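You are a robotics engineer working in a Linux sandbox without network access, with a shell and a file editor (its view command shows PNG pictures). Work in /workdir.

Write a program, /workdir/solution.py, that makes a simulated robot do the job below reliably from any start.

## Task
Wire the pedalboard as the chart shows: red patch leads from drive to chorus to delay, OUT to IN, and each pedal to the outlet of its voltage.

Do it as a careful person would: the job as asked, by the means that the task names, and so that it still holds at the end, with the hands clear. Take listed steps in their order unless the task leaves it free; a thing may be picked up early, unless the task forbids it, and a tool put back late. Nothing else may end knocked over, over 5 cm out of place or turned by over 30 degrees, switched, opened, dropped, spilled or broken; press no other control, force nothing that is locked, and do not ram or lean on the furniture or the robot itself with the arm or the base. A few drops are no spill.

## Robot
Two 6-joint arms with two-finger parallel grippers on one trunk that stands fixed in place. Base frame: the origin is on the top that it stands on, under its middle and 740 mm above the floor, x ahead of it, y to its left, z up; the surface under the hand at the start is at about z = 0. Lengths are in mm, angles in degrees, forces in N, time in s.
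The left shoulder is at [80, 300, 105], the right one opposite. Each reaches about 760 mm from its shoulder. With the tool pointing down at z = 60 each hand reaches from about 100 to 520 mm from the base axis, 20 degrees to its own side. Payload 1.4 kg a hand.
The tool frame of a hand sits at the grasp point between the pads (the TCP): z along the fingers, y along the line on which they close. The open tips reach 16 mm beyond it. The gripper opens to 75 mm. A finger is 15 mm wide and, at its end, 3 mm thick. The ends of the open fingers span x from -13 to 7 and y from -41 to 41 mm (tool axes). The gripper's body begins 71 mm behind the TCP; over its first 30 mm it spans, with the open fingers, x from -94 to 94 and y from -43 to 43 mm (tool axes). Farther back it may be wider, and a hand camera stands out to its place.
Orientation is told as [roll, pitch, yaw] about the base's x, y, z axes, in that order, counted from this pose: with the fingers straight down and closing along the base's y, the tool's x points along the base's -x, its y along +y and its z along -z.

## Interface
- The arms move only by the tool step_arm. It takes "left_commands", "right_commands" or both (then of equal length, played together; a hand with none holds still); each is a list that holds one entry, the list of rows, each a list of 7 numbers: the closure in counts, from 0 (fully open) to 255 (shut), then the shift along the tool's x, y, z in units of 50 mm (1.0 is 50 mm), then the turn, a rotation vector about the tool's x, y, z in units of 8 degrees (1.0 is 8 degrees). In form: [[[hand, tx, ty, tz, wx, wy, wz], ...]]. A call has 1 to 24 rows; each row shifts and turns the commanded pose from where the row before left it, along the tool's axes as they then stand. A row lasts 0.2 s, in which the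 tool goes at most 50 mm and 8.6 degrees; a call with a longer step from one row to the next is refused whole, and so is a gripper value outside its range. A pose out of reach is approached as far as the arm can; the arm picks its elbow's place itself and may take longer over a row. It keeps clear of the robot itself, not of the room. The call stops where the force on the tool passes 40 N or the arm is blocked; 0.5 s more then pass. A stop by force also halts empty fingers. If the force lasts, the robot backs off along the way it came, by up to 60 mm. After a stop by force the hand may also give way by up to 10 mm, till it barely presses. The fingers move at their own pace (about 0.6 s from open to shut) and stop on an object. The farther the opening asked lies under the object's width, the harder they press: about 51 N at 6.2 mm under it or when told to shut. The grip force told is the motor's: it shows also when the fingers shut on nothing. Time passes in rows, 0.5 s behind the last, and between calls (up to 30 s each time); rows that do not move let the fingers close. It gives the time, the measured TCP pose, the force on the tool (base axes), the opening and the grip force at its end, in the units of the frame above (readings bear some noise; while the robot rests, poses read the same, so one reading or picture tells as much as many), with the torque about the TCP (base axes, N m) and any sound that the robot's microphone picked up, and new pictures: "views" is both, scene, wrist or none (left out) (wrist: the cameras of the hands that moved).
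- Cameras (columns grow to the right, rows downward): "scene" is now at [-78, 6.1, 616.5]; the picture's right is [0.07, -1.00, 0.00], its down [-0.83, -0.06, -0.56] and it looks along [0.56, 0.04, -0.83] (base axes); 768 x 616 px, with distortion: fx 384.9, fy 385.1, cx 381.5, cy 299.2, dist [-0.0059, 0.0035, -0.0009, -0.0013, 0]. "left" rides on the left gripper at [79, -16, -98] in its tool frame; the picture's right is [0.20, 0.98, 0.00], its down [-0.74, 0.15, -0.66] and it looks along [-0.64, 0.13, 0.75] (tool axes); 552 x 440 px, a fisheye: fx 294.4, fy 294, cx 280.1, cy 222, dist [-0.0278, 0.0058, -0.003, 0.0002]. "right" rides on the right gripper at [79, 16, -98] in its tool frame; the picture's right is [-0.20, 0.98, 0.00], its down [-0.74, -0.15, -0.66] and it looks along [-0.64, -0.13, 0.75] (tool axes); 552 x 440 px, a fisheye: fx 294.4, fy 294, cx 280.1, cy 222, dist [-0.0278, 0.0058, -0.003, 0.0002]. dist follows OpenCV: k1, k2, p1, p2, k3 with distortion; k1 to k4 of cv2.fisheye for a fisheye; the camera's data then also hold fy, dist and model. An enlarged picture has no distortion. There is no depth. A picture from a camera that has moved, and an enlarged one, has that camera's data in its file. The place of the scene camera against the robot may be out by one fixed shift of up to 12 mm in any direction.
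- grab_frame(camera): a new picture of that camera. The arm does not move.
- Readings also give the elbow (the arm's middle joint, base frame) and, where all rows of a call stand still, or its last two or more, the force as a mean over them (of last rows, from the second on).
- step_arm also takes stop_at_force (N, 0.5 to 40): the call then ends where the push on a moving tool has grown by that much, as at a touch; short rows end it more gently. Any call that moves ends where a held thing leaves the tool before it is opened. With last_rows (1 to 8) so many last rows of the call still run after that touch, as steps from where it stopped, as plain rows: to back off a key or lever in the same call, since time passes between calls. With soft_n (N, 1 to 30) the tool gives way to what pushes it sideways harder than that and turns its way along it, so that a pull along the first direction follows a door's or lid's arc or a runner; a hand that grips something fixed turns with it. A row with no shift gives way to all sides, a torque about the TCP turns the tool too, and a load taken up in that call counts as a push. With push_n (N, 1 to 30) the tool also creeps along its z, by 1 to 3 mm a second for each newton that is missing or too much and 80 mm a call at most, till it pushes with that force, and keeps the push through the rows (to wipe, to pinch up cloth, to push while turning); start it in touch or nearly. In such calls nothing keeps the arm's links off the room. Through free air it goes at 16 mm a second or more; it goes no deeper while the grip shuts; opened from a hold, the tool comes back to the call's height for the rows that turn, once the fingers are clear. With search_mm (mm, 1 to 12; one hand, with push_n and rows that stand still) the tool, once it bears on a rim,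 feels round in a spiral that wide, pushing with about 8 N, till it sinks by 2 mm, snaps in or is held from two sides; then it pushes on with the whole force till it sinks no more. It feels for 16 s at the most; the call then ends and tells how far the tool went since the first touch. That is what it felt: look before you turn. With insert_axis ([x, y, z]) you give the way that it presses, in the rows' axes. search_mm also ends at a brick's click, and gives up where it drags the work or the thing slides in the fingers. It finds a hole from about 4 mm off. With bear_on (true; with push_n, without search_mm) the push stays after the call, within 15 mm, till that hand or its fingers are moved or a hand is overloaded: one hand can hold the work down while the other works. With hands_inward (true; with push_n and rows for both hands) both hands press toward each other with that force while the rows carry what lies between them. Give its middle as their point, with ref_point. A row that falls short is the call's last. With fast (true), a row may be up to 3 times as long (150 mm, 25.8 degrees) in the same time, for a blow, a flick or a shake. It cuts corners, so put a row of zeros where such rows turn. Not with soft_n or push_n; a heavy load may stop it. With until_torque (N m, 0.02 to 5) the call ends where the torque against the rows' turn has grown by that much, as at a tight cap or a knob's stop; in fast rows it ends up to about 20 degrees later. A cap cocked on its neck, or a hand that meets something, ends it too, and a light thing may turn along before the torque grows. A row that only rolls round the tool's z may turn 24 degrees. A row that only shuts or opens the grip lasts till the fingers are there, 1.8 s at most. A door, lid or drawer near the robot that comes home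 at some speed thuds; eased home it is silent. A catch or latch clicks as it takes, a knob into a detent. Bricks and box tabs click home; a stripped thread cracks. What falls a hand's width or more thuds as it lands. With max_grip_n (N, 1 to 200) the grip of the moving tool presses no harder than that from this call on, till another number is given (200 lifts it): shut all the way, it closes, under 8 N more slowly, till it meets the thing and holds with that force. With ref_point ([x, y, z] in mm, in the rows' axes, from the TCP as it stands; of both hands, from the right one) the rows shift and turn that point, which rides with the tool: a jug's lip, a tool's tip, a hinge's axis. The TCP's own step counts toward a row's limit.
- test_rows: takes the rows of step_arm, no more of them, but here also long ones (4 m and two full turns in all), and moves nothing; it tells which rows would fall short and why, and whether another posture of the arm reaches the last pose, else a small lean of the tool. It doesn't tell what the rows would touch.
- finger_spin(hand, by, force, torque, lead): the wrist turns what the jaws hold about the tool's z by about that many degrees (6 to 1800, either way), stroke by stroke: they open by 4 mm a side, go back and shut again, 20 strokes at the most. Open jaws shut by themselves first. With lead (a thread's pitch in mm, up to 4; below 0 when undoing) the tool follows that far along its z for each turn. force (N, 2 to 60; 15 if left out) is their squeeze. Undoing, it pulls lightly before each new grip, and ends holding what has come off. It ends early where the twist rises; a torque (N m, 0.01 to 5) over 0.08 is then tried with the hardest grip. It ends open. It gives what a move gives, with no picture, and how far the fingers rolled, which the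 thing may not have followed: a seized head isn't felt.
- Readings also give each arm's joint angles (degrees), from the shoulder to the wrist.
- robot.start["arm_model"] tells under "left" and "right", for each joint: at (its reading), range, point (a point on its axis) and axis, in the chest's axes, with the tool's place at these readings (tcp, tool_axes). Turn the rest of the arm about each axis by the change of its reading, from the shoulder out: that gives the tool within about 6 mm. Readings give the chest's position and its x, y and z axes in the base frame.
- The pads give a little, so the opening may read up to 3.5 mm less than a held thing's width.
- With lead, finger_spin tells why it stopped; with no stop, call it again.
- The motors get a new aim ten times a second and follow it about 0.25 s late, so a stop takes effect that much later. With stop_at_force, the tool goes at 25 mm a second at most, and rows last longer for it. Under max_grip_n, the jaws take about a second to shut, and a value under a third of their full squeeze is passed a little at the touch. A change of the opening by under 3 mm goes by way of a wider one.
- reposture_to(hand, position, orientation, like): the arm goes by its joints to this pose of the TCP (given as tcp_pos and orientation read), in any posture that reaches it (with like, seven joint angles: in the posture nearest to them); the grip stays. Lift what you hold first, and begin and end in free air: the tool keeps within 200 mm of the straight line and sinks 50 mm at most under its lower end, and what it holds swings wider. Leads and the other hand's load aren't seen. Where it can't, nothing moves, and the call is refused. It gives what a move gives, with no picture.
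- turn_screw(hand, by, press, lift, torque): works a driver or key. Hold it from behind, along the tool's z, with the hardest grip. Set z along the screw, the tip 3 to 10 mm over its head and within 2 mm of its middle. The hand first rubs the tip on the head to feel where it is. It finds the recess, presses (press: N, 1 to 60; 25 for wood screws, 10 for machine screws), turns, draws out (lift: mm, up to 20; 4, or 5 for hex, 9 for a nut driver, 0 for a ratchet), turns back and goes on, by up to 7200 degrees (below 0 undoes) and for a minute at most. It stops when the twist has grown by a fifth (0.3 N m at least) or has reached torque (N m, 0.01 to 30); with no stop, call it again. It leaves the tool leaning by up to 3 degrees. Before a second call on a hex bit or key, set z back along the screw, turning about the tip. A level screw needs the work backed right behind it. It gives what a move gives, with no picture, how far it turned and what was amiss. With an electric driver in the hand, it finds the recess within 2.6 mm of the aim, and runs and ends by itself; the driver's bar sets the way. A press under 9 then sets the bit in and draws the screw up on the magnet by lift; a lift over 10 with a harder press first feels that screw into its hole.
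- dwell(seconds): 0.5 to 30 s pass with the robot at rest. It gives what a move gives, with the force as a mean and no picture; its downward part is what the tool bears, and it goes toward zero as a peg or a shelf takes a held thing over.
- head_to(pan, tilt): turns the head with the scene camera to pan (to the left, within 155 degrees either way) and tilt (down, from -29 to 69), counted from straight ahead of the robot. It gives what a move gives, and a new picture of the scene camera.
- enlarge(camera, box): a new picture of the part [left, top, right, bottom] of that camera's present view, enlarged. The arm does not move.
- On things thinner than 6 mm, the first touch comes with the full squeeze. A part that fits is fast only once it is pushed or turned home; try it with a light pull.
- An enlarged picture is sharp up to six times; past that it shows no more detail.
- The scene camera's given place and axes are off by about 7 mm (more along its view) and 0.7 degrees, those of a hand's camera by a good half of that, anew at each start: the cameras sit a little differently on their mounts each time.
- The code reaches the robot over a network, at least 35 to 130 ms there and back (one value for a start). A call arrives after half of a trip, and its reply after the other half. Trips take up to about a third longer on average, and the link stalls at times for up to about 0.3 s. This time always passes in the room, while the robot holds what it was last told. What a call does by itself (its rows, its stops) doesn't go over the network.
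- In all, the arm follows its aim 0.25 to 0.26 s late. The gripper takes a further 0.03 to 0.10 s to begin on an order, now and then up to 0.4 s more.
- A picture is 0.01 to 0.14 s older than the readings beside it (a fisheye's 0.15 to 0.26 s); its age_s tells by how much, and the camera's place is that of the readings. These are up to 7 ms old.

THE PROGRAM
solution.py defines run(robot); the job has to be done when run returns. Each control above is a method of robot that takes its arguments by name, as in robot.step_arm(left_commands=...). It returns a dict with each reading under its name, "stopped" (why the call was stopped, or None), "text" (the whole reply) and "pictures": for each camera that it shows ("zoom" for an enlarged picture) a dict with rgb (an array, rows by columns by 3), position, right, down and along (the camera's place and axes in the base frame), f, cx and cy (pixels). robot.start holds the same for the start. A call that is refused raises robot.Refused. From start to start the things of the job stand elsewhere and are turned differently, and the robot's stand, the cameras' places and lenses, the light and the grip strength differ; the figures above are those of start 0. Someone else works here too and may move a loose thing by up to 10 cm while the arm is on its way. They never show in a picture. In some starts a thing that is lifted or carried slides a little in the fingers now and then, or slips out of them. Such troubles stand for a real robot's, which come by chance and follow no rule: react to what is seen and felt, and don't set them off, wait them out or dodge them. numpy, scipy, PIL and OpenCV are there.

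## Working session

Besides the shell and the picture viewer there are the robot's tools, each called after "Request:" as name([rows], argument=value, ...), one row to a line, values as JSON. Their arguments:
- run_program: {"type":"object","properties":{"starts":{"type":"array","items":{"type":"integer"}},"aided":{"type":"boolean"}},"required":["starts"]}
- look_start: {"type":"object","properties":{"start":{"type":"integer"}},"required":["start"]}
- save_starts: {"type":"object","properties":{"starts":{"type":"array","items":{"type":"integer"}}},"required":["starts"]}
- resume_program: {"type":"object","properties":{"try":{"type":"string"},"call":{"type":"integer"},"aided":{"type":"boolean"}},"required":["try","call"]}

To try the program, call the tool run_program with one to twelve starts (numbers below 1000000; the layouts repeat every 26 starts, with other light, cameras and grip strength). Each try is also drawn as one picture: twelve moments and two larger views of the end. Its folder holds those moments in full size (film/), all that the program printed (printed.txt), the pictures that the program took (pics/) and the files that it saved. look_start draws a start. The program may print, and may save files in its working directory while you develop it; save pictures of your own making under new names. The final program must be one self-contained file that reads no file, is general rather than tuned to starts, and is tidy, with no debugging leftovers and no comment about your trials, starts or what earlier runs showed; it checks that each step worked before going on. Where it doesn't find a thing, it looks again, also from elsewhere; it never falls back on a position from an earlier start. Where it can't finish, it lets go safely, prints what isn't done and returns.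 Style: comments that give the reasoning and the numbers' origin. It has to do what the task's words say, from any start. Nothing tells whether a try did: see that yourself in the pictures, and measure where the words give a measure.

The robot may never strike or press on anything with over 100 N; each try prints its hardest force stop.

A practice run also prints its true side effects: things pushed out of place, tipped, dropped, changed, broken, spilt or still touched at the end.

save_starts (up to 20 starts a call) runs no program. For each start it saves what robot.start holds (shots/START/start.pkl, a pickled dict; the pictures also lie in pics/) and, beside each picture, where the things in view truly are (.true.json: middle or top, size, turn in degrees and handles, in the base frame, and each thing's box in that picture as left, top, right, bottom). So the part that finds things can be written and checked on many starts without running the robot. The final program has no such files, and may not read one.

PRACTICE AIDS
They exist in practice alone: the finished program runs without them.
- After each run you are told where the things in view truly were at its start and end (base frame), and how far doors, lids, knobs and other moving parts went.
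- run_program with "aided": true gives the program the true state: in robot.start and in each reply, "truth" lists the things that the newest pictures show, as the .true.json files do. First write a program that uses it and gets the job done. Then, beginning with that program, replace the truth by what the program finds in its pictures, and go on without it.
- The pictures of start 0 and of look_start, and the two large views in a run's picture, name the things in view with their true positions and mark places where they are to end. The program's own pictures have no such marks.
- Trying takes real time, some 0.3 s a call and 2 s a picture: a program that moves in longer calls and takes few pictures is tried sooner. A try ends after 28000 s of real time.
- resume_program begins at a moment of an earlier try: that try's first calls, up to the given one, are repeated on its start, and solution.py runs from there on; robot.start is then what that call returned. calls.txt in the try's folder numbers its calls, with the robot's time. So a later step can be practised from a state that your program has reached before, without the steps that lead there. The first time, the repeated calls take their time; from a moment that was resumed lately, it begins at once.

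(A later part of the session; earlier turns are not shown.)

View /workdir/v/m0.png

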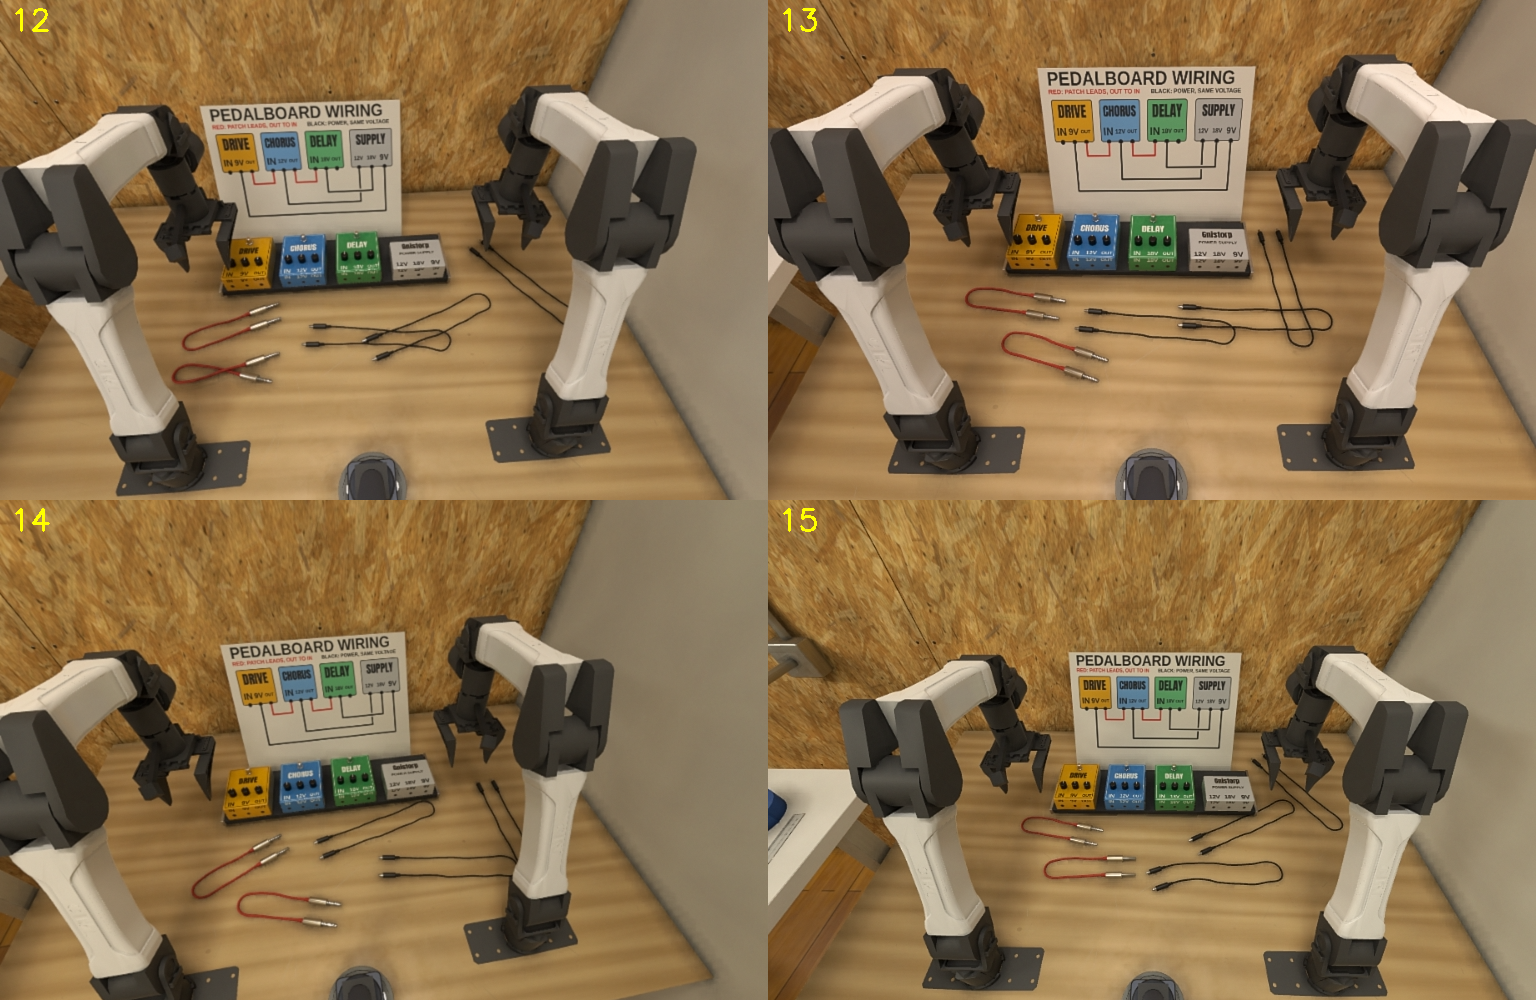

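View /workdir/v/m1.png

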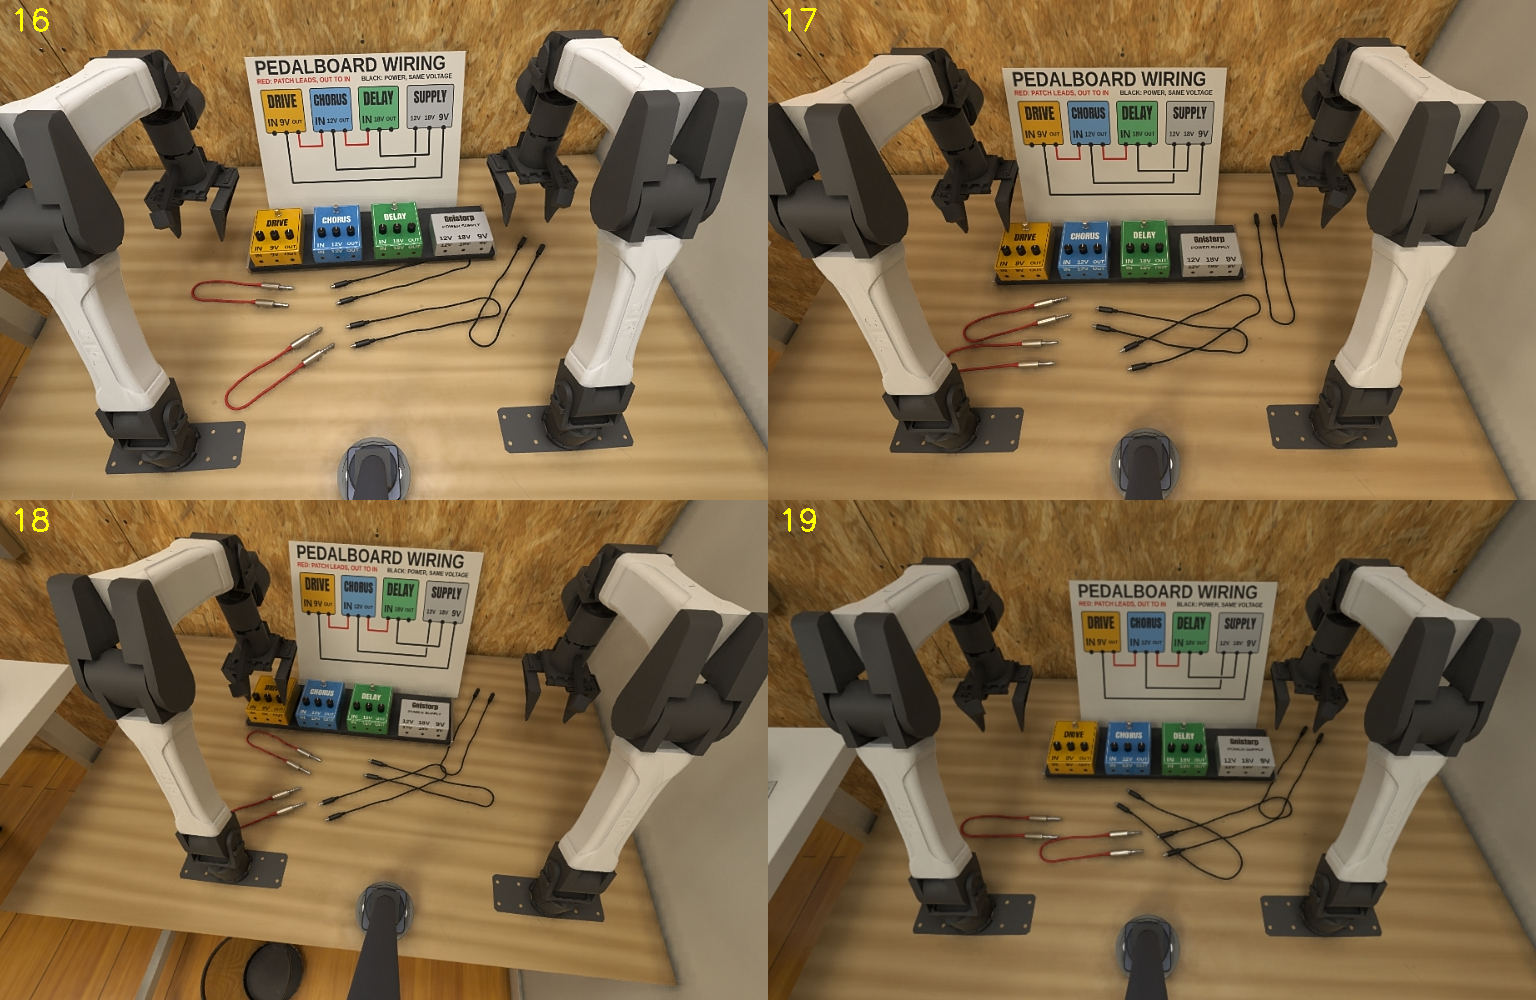

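View /workdir/v/m2.png

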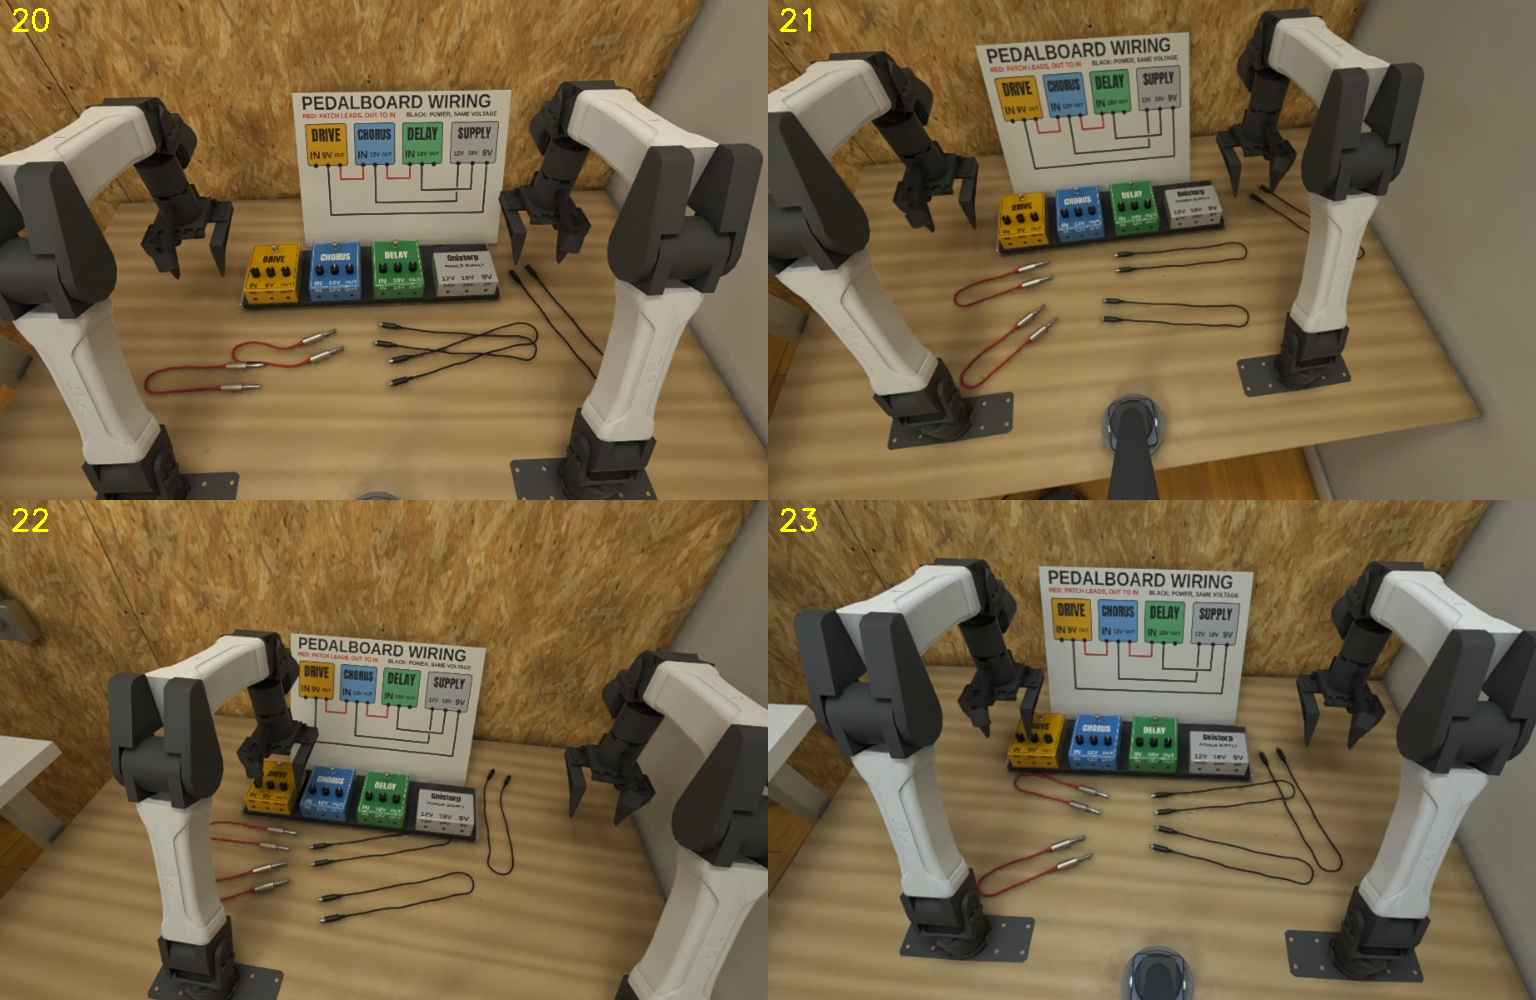

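View /workdir/v/m3.png

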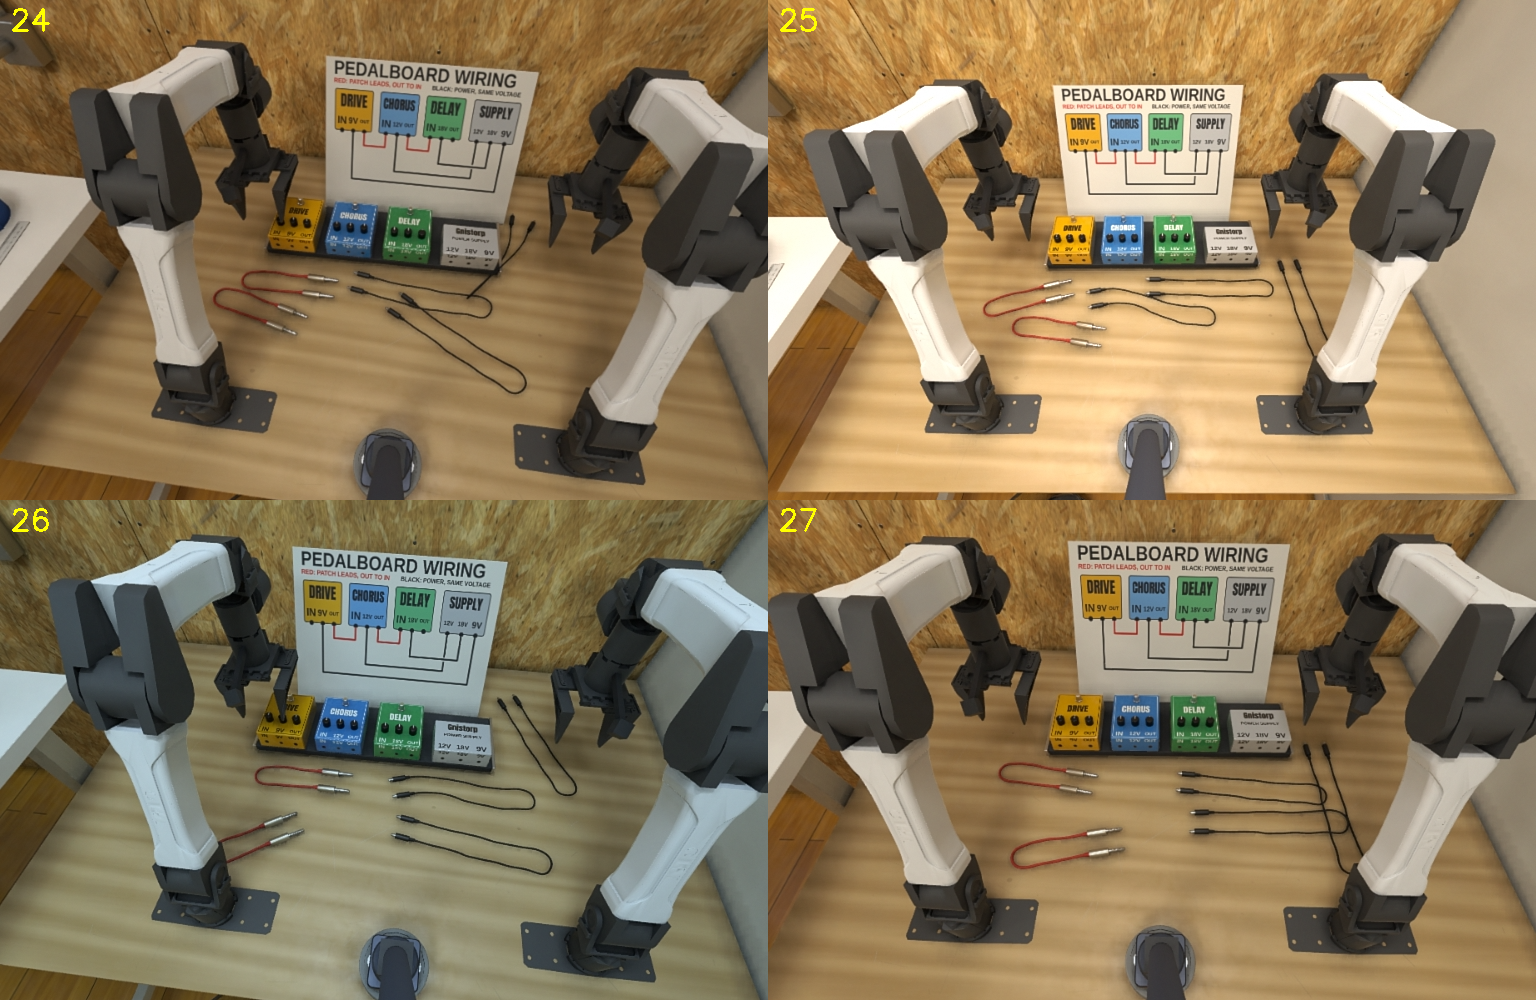

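```bash
cd /workdir; cat > solution.py <<'EOF'
import numpy as np, pickle
from scipy.spatial.transform import Rotation as Rot
R0=np.diag([-1.,1,-1])
def pose(r,h):
    return np.array(r[h+'_tcp_pos']), Rot.from_euler('xyz',r[h+'_orientation'],degrees=True).as_matrix()@R0
def rows_to(p,R,p1,R1,grip,step=40):
    rv=Rot.from_matrix(R.T@R1).as_rotvec()
    n=int(max(1,np.ceil(np.linalg.norm(p1-p)/step),np.ceil(np.degrees(np.linalg.norm(rv))/8)))
    rows=[]
    for i in range(n):
        Ri=R@Rot.from_rotvec(rv*i/n).as_matrix()
        rows.append([grip,*(Ri.T@(p1-p)/n/50),*(np.degrees(rv)/n/8)])
    return [[float(v) for v in r] for r in rows]
def run(robot):
    r=robot.start
    print(r.get('truth'))
    print([m for m in dir(robot) if not m.startswith('_')])
    z=robot.enlarge(camera='scene',box=[225,190,353,292]); print(z['text'], {k:(v if k!='rgb' else v.shape) for k,v in z['pictures']['zoom'].items()})
    robot.enlarge(camera='scene',box=[353,190,481,292])
    robot.enlarge(camera='scene',box=[280,260,408,362])
    p,R=pose(r,'left')
    cmd=(p,R)
    for tgt,g,eul in [((330,200,120),0,(0,0,0)),((330,160,70),205,(0,0,0)),((330,160,70),205,(0,-20,0)),((330,160,70),255,(0,0,0))]:
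        R1=Rot.from_euler('xyz',eul,degrees=True).as_matrix()@R0
        rows=rows_to(*cmd,np.array(tgt,float),R1,g)
        print(robot.test_rows(left_commands=[rows]))
        r=robot.step_arm(left_commands=[rows],views='both')
        cmd=(np.array(tgt,float),R1)
        print(r['text'])
    z=robot.enlarge(camera='left',box=[180,100,380,260]); print(z['text'], {k:(v if k!='rgb' else v.shape) for k,v in z['pictures']['zoom'].items()})
    z=robot.enlarge(camera='left',box=[0,0,552,440]); print(z['text'], {k:(v if k!='rgb' else v.shape) for k,v in z['pictures']['zoom'].items()})
    z=robot.enlarge(camera='left',box=[0,100,100,300]); print(z['text'], {k:(v if k!='rgb' else v.shape) for k,v in z['pictures']['zoom'].items()})
    print(z.keys())
EOF
```

```text
(no output)
```

Request:
run_program(starts=[0], aided=true)

```text
start 0: the program ran to its end; ended at 6 s after 14 calls; force stops 0; side effects: none; picture: runs/003_start0/film.png
truly, at the start (base frame, mm): red patch lead middle [158.0, 316.0, 3.0]; patch plug middle [229.0, 239.0, 7.0], turned -14.0 degrees; patch plug middle [195.0, 218.0, 7.0], turned -22.0 degrees; red patch lead middle [331.0, 256.0, 3.0]; patch plug middle [349.0, 153.0, 7.0], turned -47.0 degrees; patch plug middle [309.0, 154.0, 7.0], turned -55.0 degrees; black power lead middle [218.0, -146.0, 2.0]; black power plug middle [221.0, 5.0, 6.0], turned -1.0 degrees; black power plug middle [261.0, -1.0, 6.0], turned 2.0 degrees; black power lead middle [339.0, -130.0, 2.0]; black power plug middle [314.0, 11.0, 6.0], turned 24.0 degrees; black power plug middle [352.0, 23.0, 6.0], turned 24.0 degrees; black power lead middle [467.0, -275.0, 2.0]; black power plug middle [597.0, -199.0, 6.0], turned -60.0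 degrees; black power plug middle [612.0, -236.0, 6.0], turned -56.0 degrees; pedalboard middle [458.0, 83.0, 40.0], turned -90.0 degrees
truly, at the end (base frame, mm): red patch lead middle [158.0, 316.0, 3.0]; patch plug middle [229.0, 239.0, 7.0], turned -14.0 degrees; patch plug middle [195.0, 218.0, 7.0], turned -22.0 degrees; red patch lead middle [331.0, 256.0, 3.0]; patch plug middle [349.0, 153.0, 7.0], turned -47.0 degrees; patch plug middle [309.0, 154.0, 7.0], turned -55.0 degrees; black power lead middle [218.0, -146.0, 2.0]; black power plug middle [221.0, 5.0, 6.0], turned -1.0 degrees; black power plug middle [261.0, -1.0, 6.0], turned 2.0 degrees; black power lead middle [339.0, -130.0, 2.0]; black power plug middle [314.0, 11.0, 6.0], turned 24.0 degrees; black power plug middle [352.0, 23.0, 6.0], turned 24.0 degrees; black power lead middle [467.0, -275.0, 2.0]; black power plug middle [597.0, -199.0, 6.0], turned -60.0 degrees; black power plug middle [612.0, -236.0, 6.0], turned -56.0 degrees; pedalboard middle [458.0, 83.0, 40.0], turned -90.0 degrees
.0]}, {'name': 'black power plug', 'centre': [352.0, 23.0, 6.0], 'size': [11.0, 11.0, 46.0], 'yaw': 24.0, 'tilt': 90, 'foot_top_z': [0.0, 11.0]}, {'name': 'black power lead', 'centre': [467.0, -275.0, 2.0], 'corners': [[578.0, -207.0, 5.0], [357.0, -305.0, 2.0], [368.0, -335.0, 2.0], [593.0, -244.0, 5.0]], 'top_z': 5.0}, {'name': 'black power plug', 'centre': [597.0, -199.0, 6.0], 'size': [11.0, 11.0, 46.0], 'yaw': -60.0, 'tilt': 90, 'foot_top_z': [0.0, 11.0]}, {'name': 'black power plug', 'centre': [612.0, -236.0, 6.0], 'size': [11.0, 11.0, 46.0], 'yaw': -56.0, 'tilt': 90, 'foot_top_z': [0.0, 11.0]}, {'name': 'pedalboard', 'centre': [458.0, 83.0, 40.0], 'size': [502.0, 142.0, 79.0], 'yaw': -90.0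, 'tilt': 0, 'foot_top_z': [0.0, 79.0]}], 'pictures': {}}
t: 5.6
left_tcp_pos: [333.4, 159.5, 68.2]
left_orientation: [0.5, -2.2, 0.4]
left_force: [-6.0, 1.3, -2.6]
left_torque: [0.06, -0.1, 0.07]
left_finger_gap: 0.0
left_finger_force: 39.4
left_joint angles: [24.5, 15.8, 0.0, 99.1, 63.3, 91.4, 24.9]
left_elbow: [143.7, 263.7, 357.6]
right_tcp_pos: [398.3, -294.6, 121.6]
right_orientation: [0.6, 1.2, -0.3]
right_force: [-0.2, 0.7, 0.2]
right_torque: [0.0, 0.01, -0.01]
right_finger_gap: 75.0
right_finger_force: 0.0
right_joint angles: [0.5, 26.0, 0.0, 73.5, 81.7, 89.4, 0.8]
right_elbow: [198.7, -302.9, 340.9]
left joints allow a turn about the tool's z of: [150.0, -90.0]
chest position: [0.2, -0.2, 105.1]
chest axes: [[1.0, 0.0, 0.0], [0.0, 1.0, 0.0], [0.0, 0.0, 1.0]]
head pan, tilt: [4.2, 56.1]
2.47 times; it has an f, cx and cy of its own {'position': array([249.1, 143.7, 165.4]), 'right': array([-0.208 ,  0.9781,  0.0051]), 'down': array([0.7224, 0.1501, 0.675 ]), 'along': array([ 0.6594,  0.1441, -0.7378]), 'f': 725.8, 'cx': 276.1, 'cy': 395.2, 'age_s': 0.24, 'rgb': (552, 552, 3)}
0.44 times; it has an f, cx and cy of its own {'position': array([248.3, 143.7, 166.1]), 'right': array([-0.2071,  0.9783,  0.0068]), 'down': array([0.7262, 0.149 , 0.6711]), 'along': array([ 0.6555,  0.144 , -0.7412]), 'f': 128.7, 'cx': 275.8, 'cy': 275.8, 'age_s': 0.244, 'rgb': (552, 552, 3)}
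1.62 times; it has an f, cx and cy of its own {'position': array([247.7, 144. , 166.6]), 'right': array([-0.2063,  0.9785,  0.0079]), 'down': array([0.7288, 0.1483, 0.6684]), 'along': array([ 0.6528,  0.1437, -0.7438]), 'f': 476.4, 'cx': 842.8, 'cy': 346.4, 'age_s': 0.257, 'rgb': (552, 552, 3)}
dict_keys(['stopped', 'text', '1.62 times; it has an f, cx and cy of its own', 'truth', 'pictures'])
```

```bash
cd /workdir; ls -R runs/003_start0; cat runs/003_start0/calls.txt; cut -c1-400 runs/003_start0/printed.txt | grep -v '^right_\|^chest\|^head' | head -70; cd runs/003_start0/pics; python3 -c "
import cv2,glob,numpy as np
fs=sorted(glob.glob('*zoom.png'));print(fs)
cv2.imwrite('/workdir/v/a.png',np.hstack([cv2.imread(f) for f in fs[:2]]))
"
```

```text
runs/003_start0:
calls.txt
film
film.png
pics
printed.txt
solution.py

runs/003_start0/film:
00_0s.png
01_0s.png
02_1s.png
03_1s.png
04_3s.png
05_3s.png
06_4s.png
07_4s.png
08_6s.png
09_6s.png
10_6s.png
11_6s.png

runs/003_start0/pics:
000_left.json
000_left.png
000_right.json
000_right.png
000_scene.json
000_scene.png
001_zoom.json
001_zoom.png
002_zoom.json
002_zoom.png
003_zoom.json
003_zoom.png
005_left.json
005_left.png
005_scene.json
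005_scene.png
007_left.json
007_left.png
007_scene.json
007_scene.png
009_left.json
009_left.png
009_scene.json
009_scene.png
011_left.json
011_left.png
011_scene.json
011_scene.png
012_zoom.json
012_zoom.png
013_zoom.json
013_zoom.png
014_zoom.json
014_zoom.png
1 0.1 s enlarge
2 0.1 s enlarge
3 0.2 s enlarge
4 0.3 s test_rows
5 1.5 s step_arm
6 1.6 s test_rows
7 3.1 s step_arm
8 3.2 s test_rows
9 4.3 s step_arm
10 4.4 s test_rows
11 5.6 s step_arm
12 5.7 s enlarge
13 5.7 s enlarge
14 5.8 s enlarge
[{'name': 'red patch lead', 'centre': [158.0, 316.0, 3.0], 'corners': [[140.0, 367.0, 2.0], [115.0, 351.0, 2.0], [176.0, 248.0, 7.0], [210.0, 269.0, 7.0]], 'top_z': 7.0}, {'name': 'patch plug', 'centre': [229.0, 239.0, 7.0], 'size': [14.0, 14.0, 74.0], 'yaw': -14.0, 'tilt': 90, 'foot_top_z': [0.0, 14.0]}, {'name': 'patch plug', 'centre': [195.0, 218.0, 7.0], 'size': [14.0, 14.0, 74.0], 'yaw': -22.
['Refused', 'start']
6.00 times; it has an f, cx and cy of its own {'position': array([-78. ,   6.1, 616.5]), 'right': array([ 0.0739, -0.9973,  0.    ]), 'down': array([-0.8278, -0.0613, -0.5577]), 'along': array([ 0.5562,  0.0412, -0.83  ]), 'f': 2311.2, 'cx': 938.6, 'cy': 656.1, 'age_s': 0.081, 'rgb': (614, 768, 3)}
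{'stopped': None, 'text': 'every row is in reach', 'every row is in reach': '', 'truth': [{'name': 'red patch lead', 'centre': [158.0, 316.0, 3.0], 'corners': [[140.0, 367.0, 2.0], [115.0, 351.0, 2.0], [176.0, 248.0, 7.0], [210.0, 269.0, 7.0]], 'top_z': 7.0}, {'name': 'patch plug', 'centre': [229.0, 239.0, 7.0], 'size': [14.0, 14.0, 74.0], 'yaw': -14.0, 'tilt': 90, 'foot_top_z': [0.0, 14.0]}, {'na
t: 1.5
left_tcp_pos: [329.8, 199.4, 118.4]
left_orientation: [-0.4, 1.3, -1.6]
left_force: [5.0, -1.8, 2.4]
left_torque: [0.06, 0.04, -0.06]
left_finger_gap: 75.1
left_finger_force: 0.1
left_joint angles: [17.6, 13.7, 0.0, 90.9, 76.5, 89.2, 16.0]
left_elbow: [138.6, 275.1, 362.0]
left joints allow a turn about the tool's z of: [140.0, -100.0]
{'stopped': None, 'text': 'every row is in reach', 'every row is in reach': '', 'truth': [{'name': 'red patch lead', 'centre': [158.0, 316.0, 3.0], 'corners': [[140.0, 367.0, 2.0], [115.0, 351.0, 2.0], [176.0, 248.0, 7.0], [210.0, 269.0, 7.0]], 'top_z': 7.0}, {'name': 'patch plug', 'centre': [229.0, 239.0, 7.0], 'size': [14.0, 14.0, 74.0], 'yaw': -14.0, 'tilt': 90, 'foot_top_z': [0.0, 14.0]}, {'na
t: 3.1
left_tcp_pos: [330.3, 159.8, 75.3]
left_orientation: [-0.9, -0.6, -0.1]
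left_force: [-0.4, 1.1, 2.1]
left_torque: [-0.01, 0.07, -0.05]
left_finger_gap: 14.9
left_finger_force: 0.1
left_joint angles: [23.8, 15.8, 0.0, 97.8, 65.4, 89.4, 23.6]
left_elbow: [144.0, 262.8, 359.0]
left joints allow a turn about the tool's z of: [150.0, -90.0]
{'stopped': None, 'text': 'every row is in reach', 'every row is in reach': '', 'truth': [{'name': 'red patch lead', 'centre': [158.0, 316.0, 3.0], 'corners': [[140.0, 367.0, 2.0], [115.0, 351.0, 2.0], [176.0, 248.0, 7.0], [210.0, 269.0, 7.0]], 'top_z': 7.0}, {'name': 'patch plug', 'centre': [229.0, 239.0, 7.0], 'size': [14.0, 14.0, 74.0], 'yaw': -14.0, 'tilt': 90, 'foot_top_z': [0.0, 14.0]}, {'na
t: 4.3
left_tcp_pos: [324.2, 161.5, 67.7]
left_orientation: [0.1, -17.4, -0.5]
left_force: [4.0, -0.8, 1.4]
left_torque: [-0.01, 0.08, -0.06]
left_finger_gap: 14.9
left_finger_force: 0.1
left_joint angles: [28.4, 1.4, 0.0, 115.7, 47.5, 98.1, 26.8]
left_elbow: [83.6, 287.8, 370.4]
left joints allow a turn about the tool's z of: [150.0, -90.0]
{'stopped': None, 'text': 'every row is in reach', 'every row is in reach': '', 'truth': [{'name': 'red patch lead', 'centre': [158.0, 316.0, 3.0], 'corners': [[140.0, 367.0, 2.0], [115.0, 351.0, 2.0], [176.0, 248.0, 7.0], [210.0, 269.0, 7.0]], 'top_z': 7.0}, {'name': 'patch plug', 'centre': [229.0, 239.0, 7.0], 'size': [14.0, 14.0, 74.0], 'yaw': -14.0, 'tilt': 90, 'foot_top_z': [0.0, 14.0]}, {'na
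t: 5.6
left_tcp_pos: [333.4, 159.5, 68.2]
left_orientation: [0.5, -2.2, 0.4]
left_force: [-6.0, 1.3, -2.6]
left_torque: [0.06, -0.1, 0.07]
left_finger_gap: 0.0
left_finger_force: 39.4
left_joint angles: [24.5, 15.8, 0.0, 99.1, 63.3, 91.4, 24.9]
left_elbow: [143.7, 263.7, 357.6]
left joints allow a turn about the tool's z of: [150.0, -90.0]
2.47 times; it has an f, cx and cy of its own {'position': array([249.1, 143.7, 165.4]), 'right': array([-0.208 ,  0.9781,  0.0051]), 'down': array([0.7224, 0.1501, 0.675 ]), 'along': array([ 0.6594,  0.1441, -0.7378]), 'f': 725.8, 'cx': 276.1, 'cy': 395.2, 'age_s': 0.24, 'rgb': (552, 552, 3)}
0.44 times; it has an f, cx and cy of its own {'position': array([248.3, 143.7, 166.1]), 'right': array([-0.2071,  0.9783,  0.0068]), 'down': array([0.7262, 0.149 , 0.6711]), 'along': array([ 0.6555,  0.144 , -0.7412]), 'f': 128.7, 'cx': 275.8, 'cy': 275.8, 'age_s': 0.244, 'rgb': (552, 552, 3)}
1.62 times; it has an f, cx and cy of its own {'position': array([247.7, 144. , 166.6]), 'right': array([-0.2063,  0.9785,  0.0079]), 'down': array([0.7288, 0.1483, 0.6684]), 'along': array([ 0.6528,  0.1437, -0.7438]), 'f': 476.4, 'cx': 842.8, 'cy': 346.4, 'age_s': 0.257, 'rgb': (552, 552, 3)}
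dict_keys(['stopped', 'text', '1.62 times; it has an f, cx and cy of its own', 'truth', 'pictures'])
['001_zoom.png', '002_zoom.png', '003_zoom.png', '012_zoom.png', '013_zoom.png', '014_zoom.png']
```

View /workdir/v/a.png

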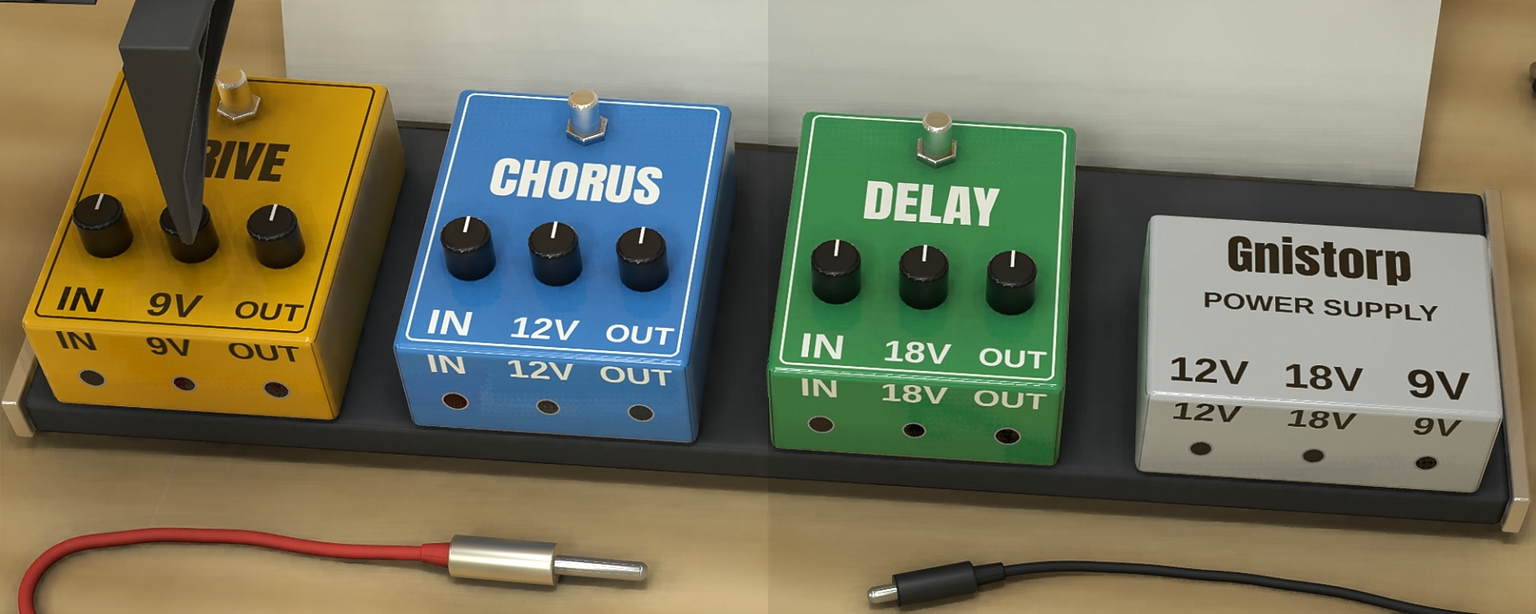

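```bash
cd /workdir/runs/003_start0/pics; python3 -c "
import cv2,glob,numpy as np
a=[cv2.imread(f) for f in ['005_left.png','007_left.png','009_left.png','011_left.png']]
b=[cv2.imread(f)[:440] for f in ['012_zoom.png']]+[cv2.imread('007_scene.png')[:440,100:652]]
cv2.imwrite('/workdir/v/a.png',np.vstack([np.hstack(a[:3]),np.hstack(a[3:]+b)]))
"
```

```text
(no output)
```

View /workdir/v/a.png

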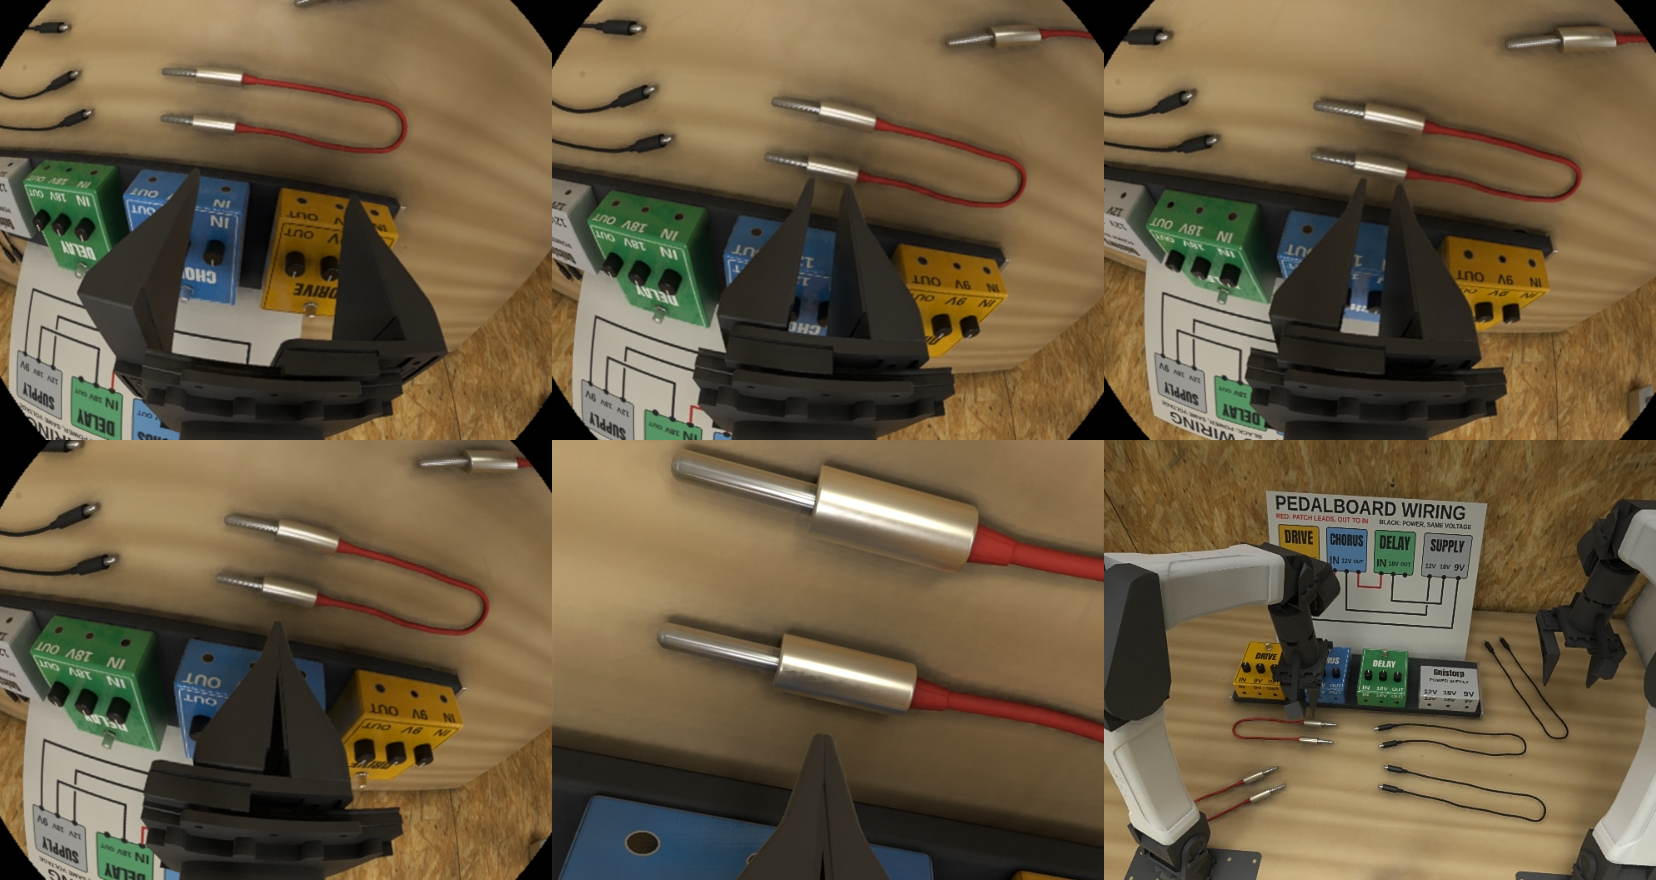

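View /workdir/runs/003_start0/film.png

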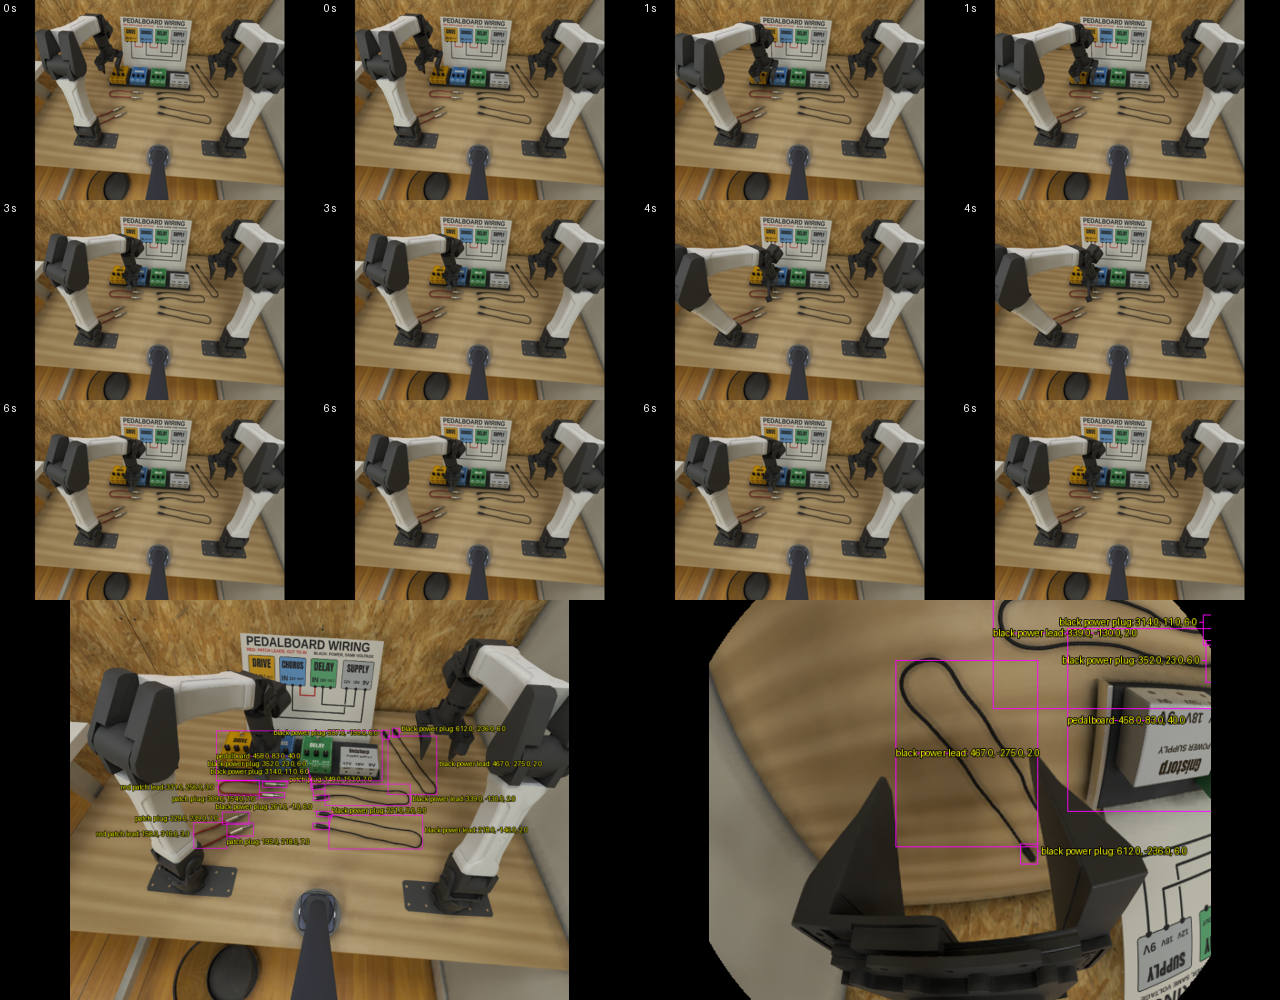

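```bash
cd /workdir
cat > exp_common.py <<'EOF'
import numpy as np, pickle, time, os
from scipy.spatial.transform import Rotation as Rot
R0=np.diag([-1.,1,-1])
def pose(r,h):
    return np.array(r[h+'_tcp_pos']), Rot.from_euler('xyz',r[h+'_orientation'],degrees=True).as_matrix()@R0
def rows_to(p,R,p1,R1,grip,step=40):
    rv=Rot.from_matrix(R.T@R1).as_rotvec()
    n=int(max(1,np.ceil(np.linalg.norm(p1-p)/step),np.ceil(np.degrees(np.linalg.norm(rv))/8)))
    rows=[]
    for i in range(n):
        Ri=R@Rot.from_rotvec(rv*i/n).as_matrix()
        rows.append([grip,*(Ri.T@(p1-p)/n/50),*(np.degrees(rv)/n/8)])
    return [[float(v) for v in r] for r in rows]
def E(*e): return Rot.from_euler('xyz',e,degrees=True).as_matrix()@R0
class Rec:
    def __init__(s,robot):
        s.robot=robot; s.start=robot.start; s.Refused=robot.Refused; s.log=[('start',{},s.slim(robot.start))]
    def slim(s,r):
        return {k:({c:{a:b for a,b in p.items() if a!='rgb'} for c,p in v.items()} if k=='pictures' else v) for k,v in r.items()}
    def __getattr__(s,n):
        def f(**k):
            r=getattr(s.robot,n)(**k); s.log.append((n,k,s.slim(r))); return r
        return f
    def save(s): pickle.dump(s.log,open('log.pkl','wb'))
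EOF
cat > e.py <<'EOF'
def run(robot):
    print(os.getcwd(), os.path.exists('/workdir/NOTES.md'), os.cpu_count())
    t0=time.time()
    robot=Rec(robot)
    r=robot.start
    cmd={h:pose(r,h) for h in('left','right')}
    def go(h,p,R,g,still=4,views='wrist',**k):
        p=np.array(p,float)
        rows=rows_to(*cmd[h],p,R,g)+[[g,0,0,0,0,0,0]]*still
        r=robot.step_arm(**{h+'_commands':[rows]},**({'views':views} if views else {}),**k); cmd[h]=(p,R)
        print(h,p,r[h+'_tcp_pos'],r[h+'_orientation'],r[h+'_force'],r['stopped'],round(time.time()-t0,1))
        return r
    go('left',(300,380,150),E(0,0,0),0,views=None)
    for b in ([225,190,353,292],[353,190,481,292]): robot.enlarge(camera='scene',box=b)
    for h,L in (('left',[((330,270,70),(0,0,0)),((330,160,70),(0,-15,0)),((320,200,110),(0,-15,-25)),((320,60,80),(0,-15,20)),((260,150,100),(0,-10,0)),((300,380,150),(0,0,0))]),
                ('right',[((330,-110,70),(0,0,0)),((330,-30,70),(0,-15,0)),((320,-150,110),(0,-15,30)),((320,60,80),(0,-15,0)),((260,0,100),(0,-10,-20))])):
        for p,e in L:
            go(h,p,E(*e),0)
            robot.enlarge(camera=h,box=[190,150,370,330])
    # small steps
    h='right'; p,R=cmd[h]
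    for d in [(0,0,0),(0,0,0)]+[(1,0,0)]*4+[(-1,0,0)]*6+[(0,1,0)]*4+[(0,-1,0)]*6+[(0,0,1)]*5+[(0,0,-1)]*7:
        p=p+d; go(h,p,R,0,still=1,views=None)
    r=robot.dwell(seconds=3); print(r['text'])
    robot.save()
EOF
cat exp_common.py e.py > solution.py
```

```text
(no output)
```

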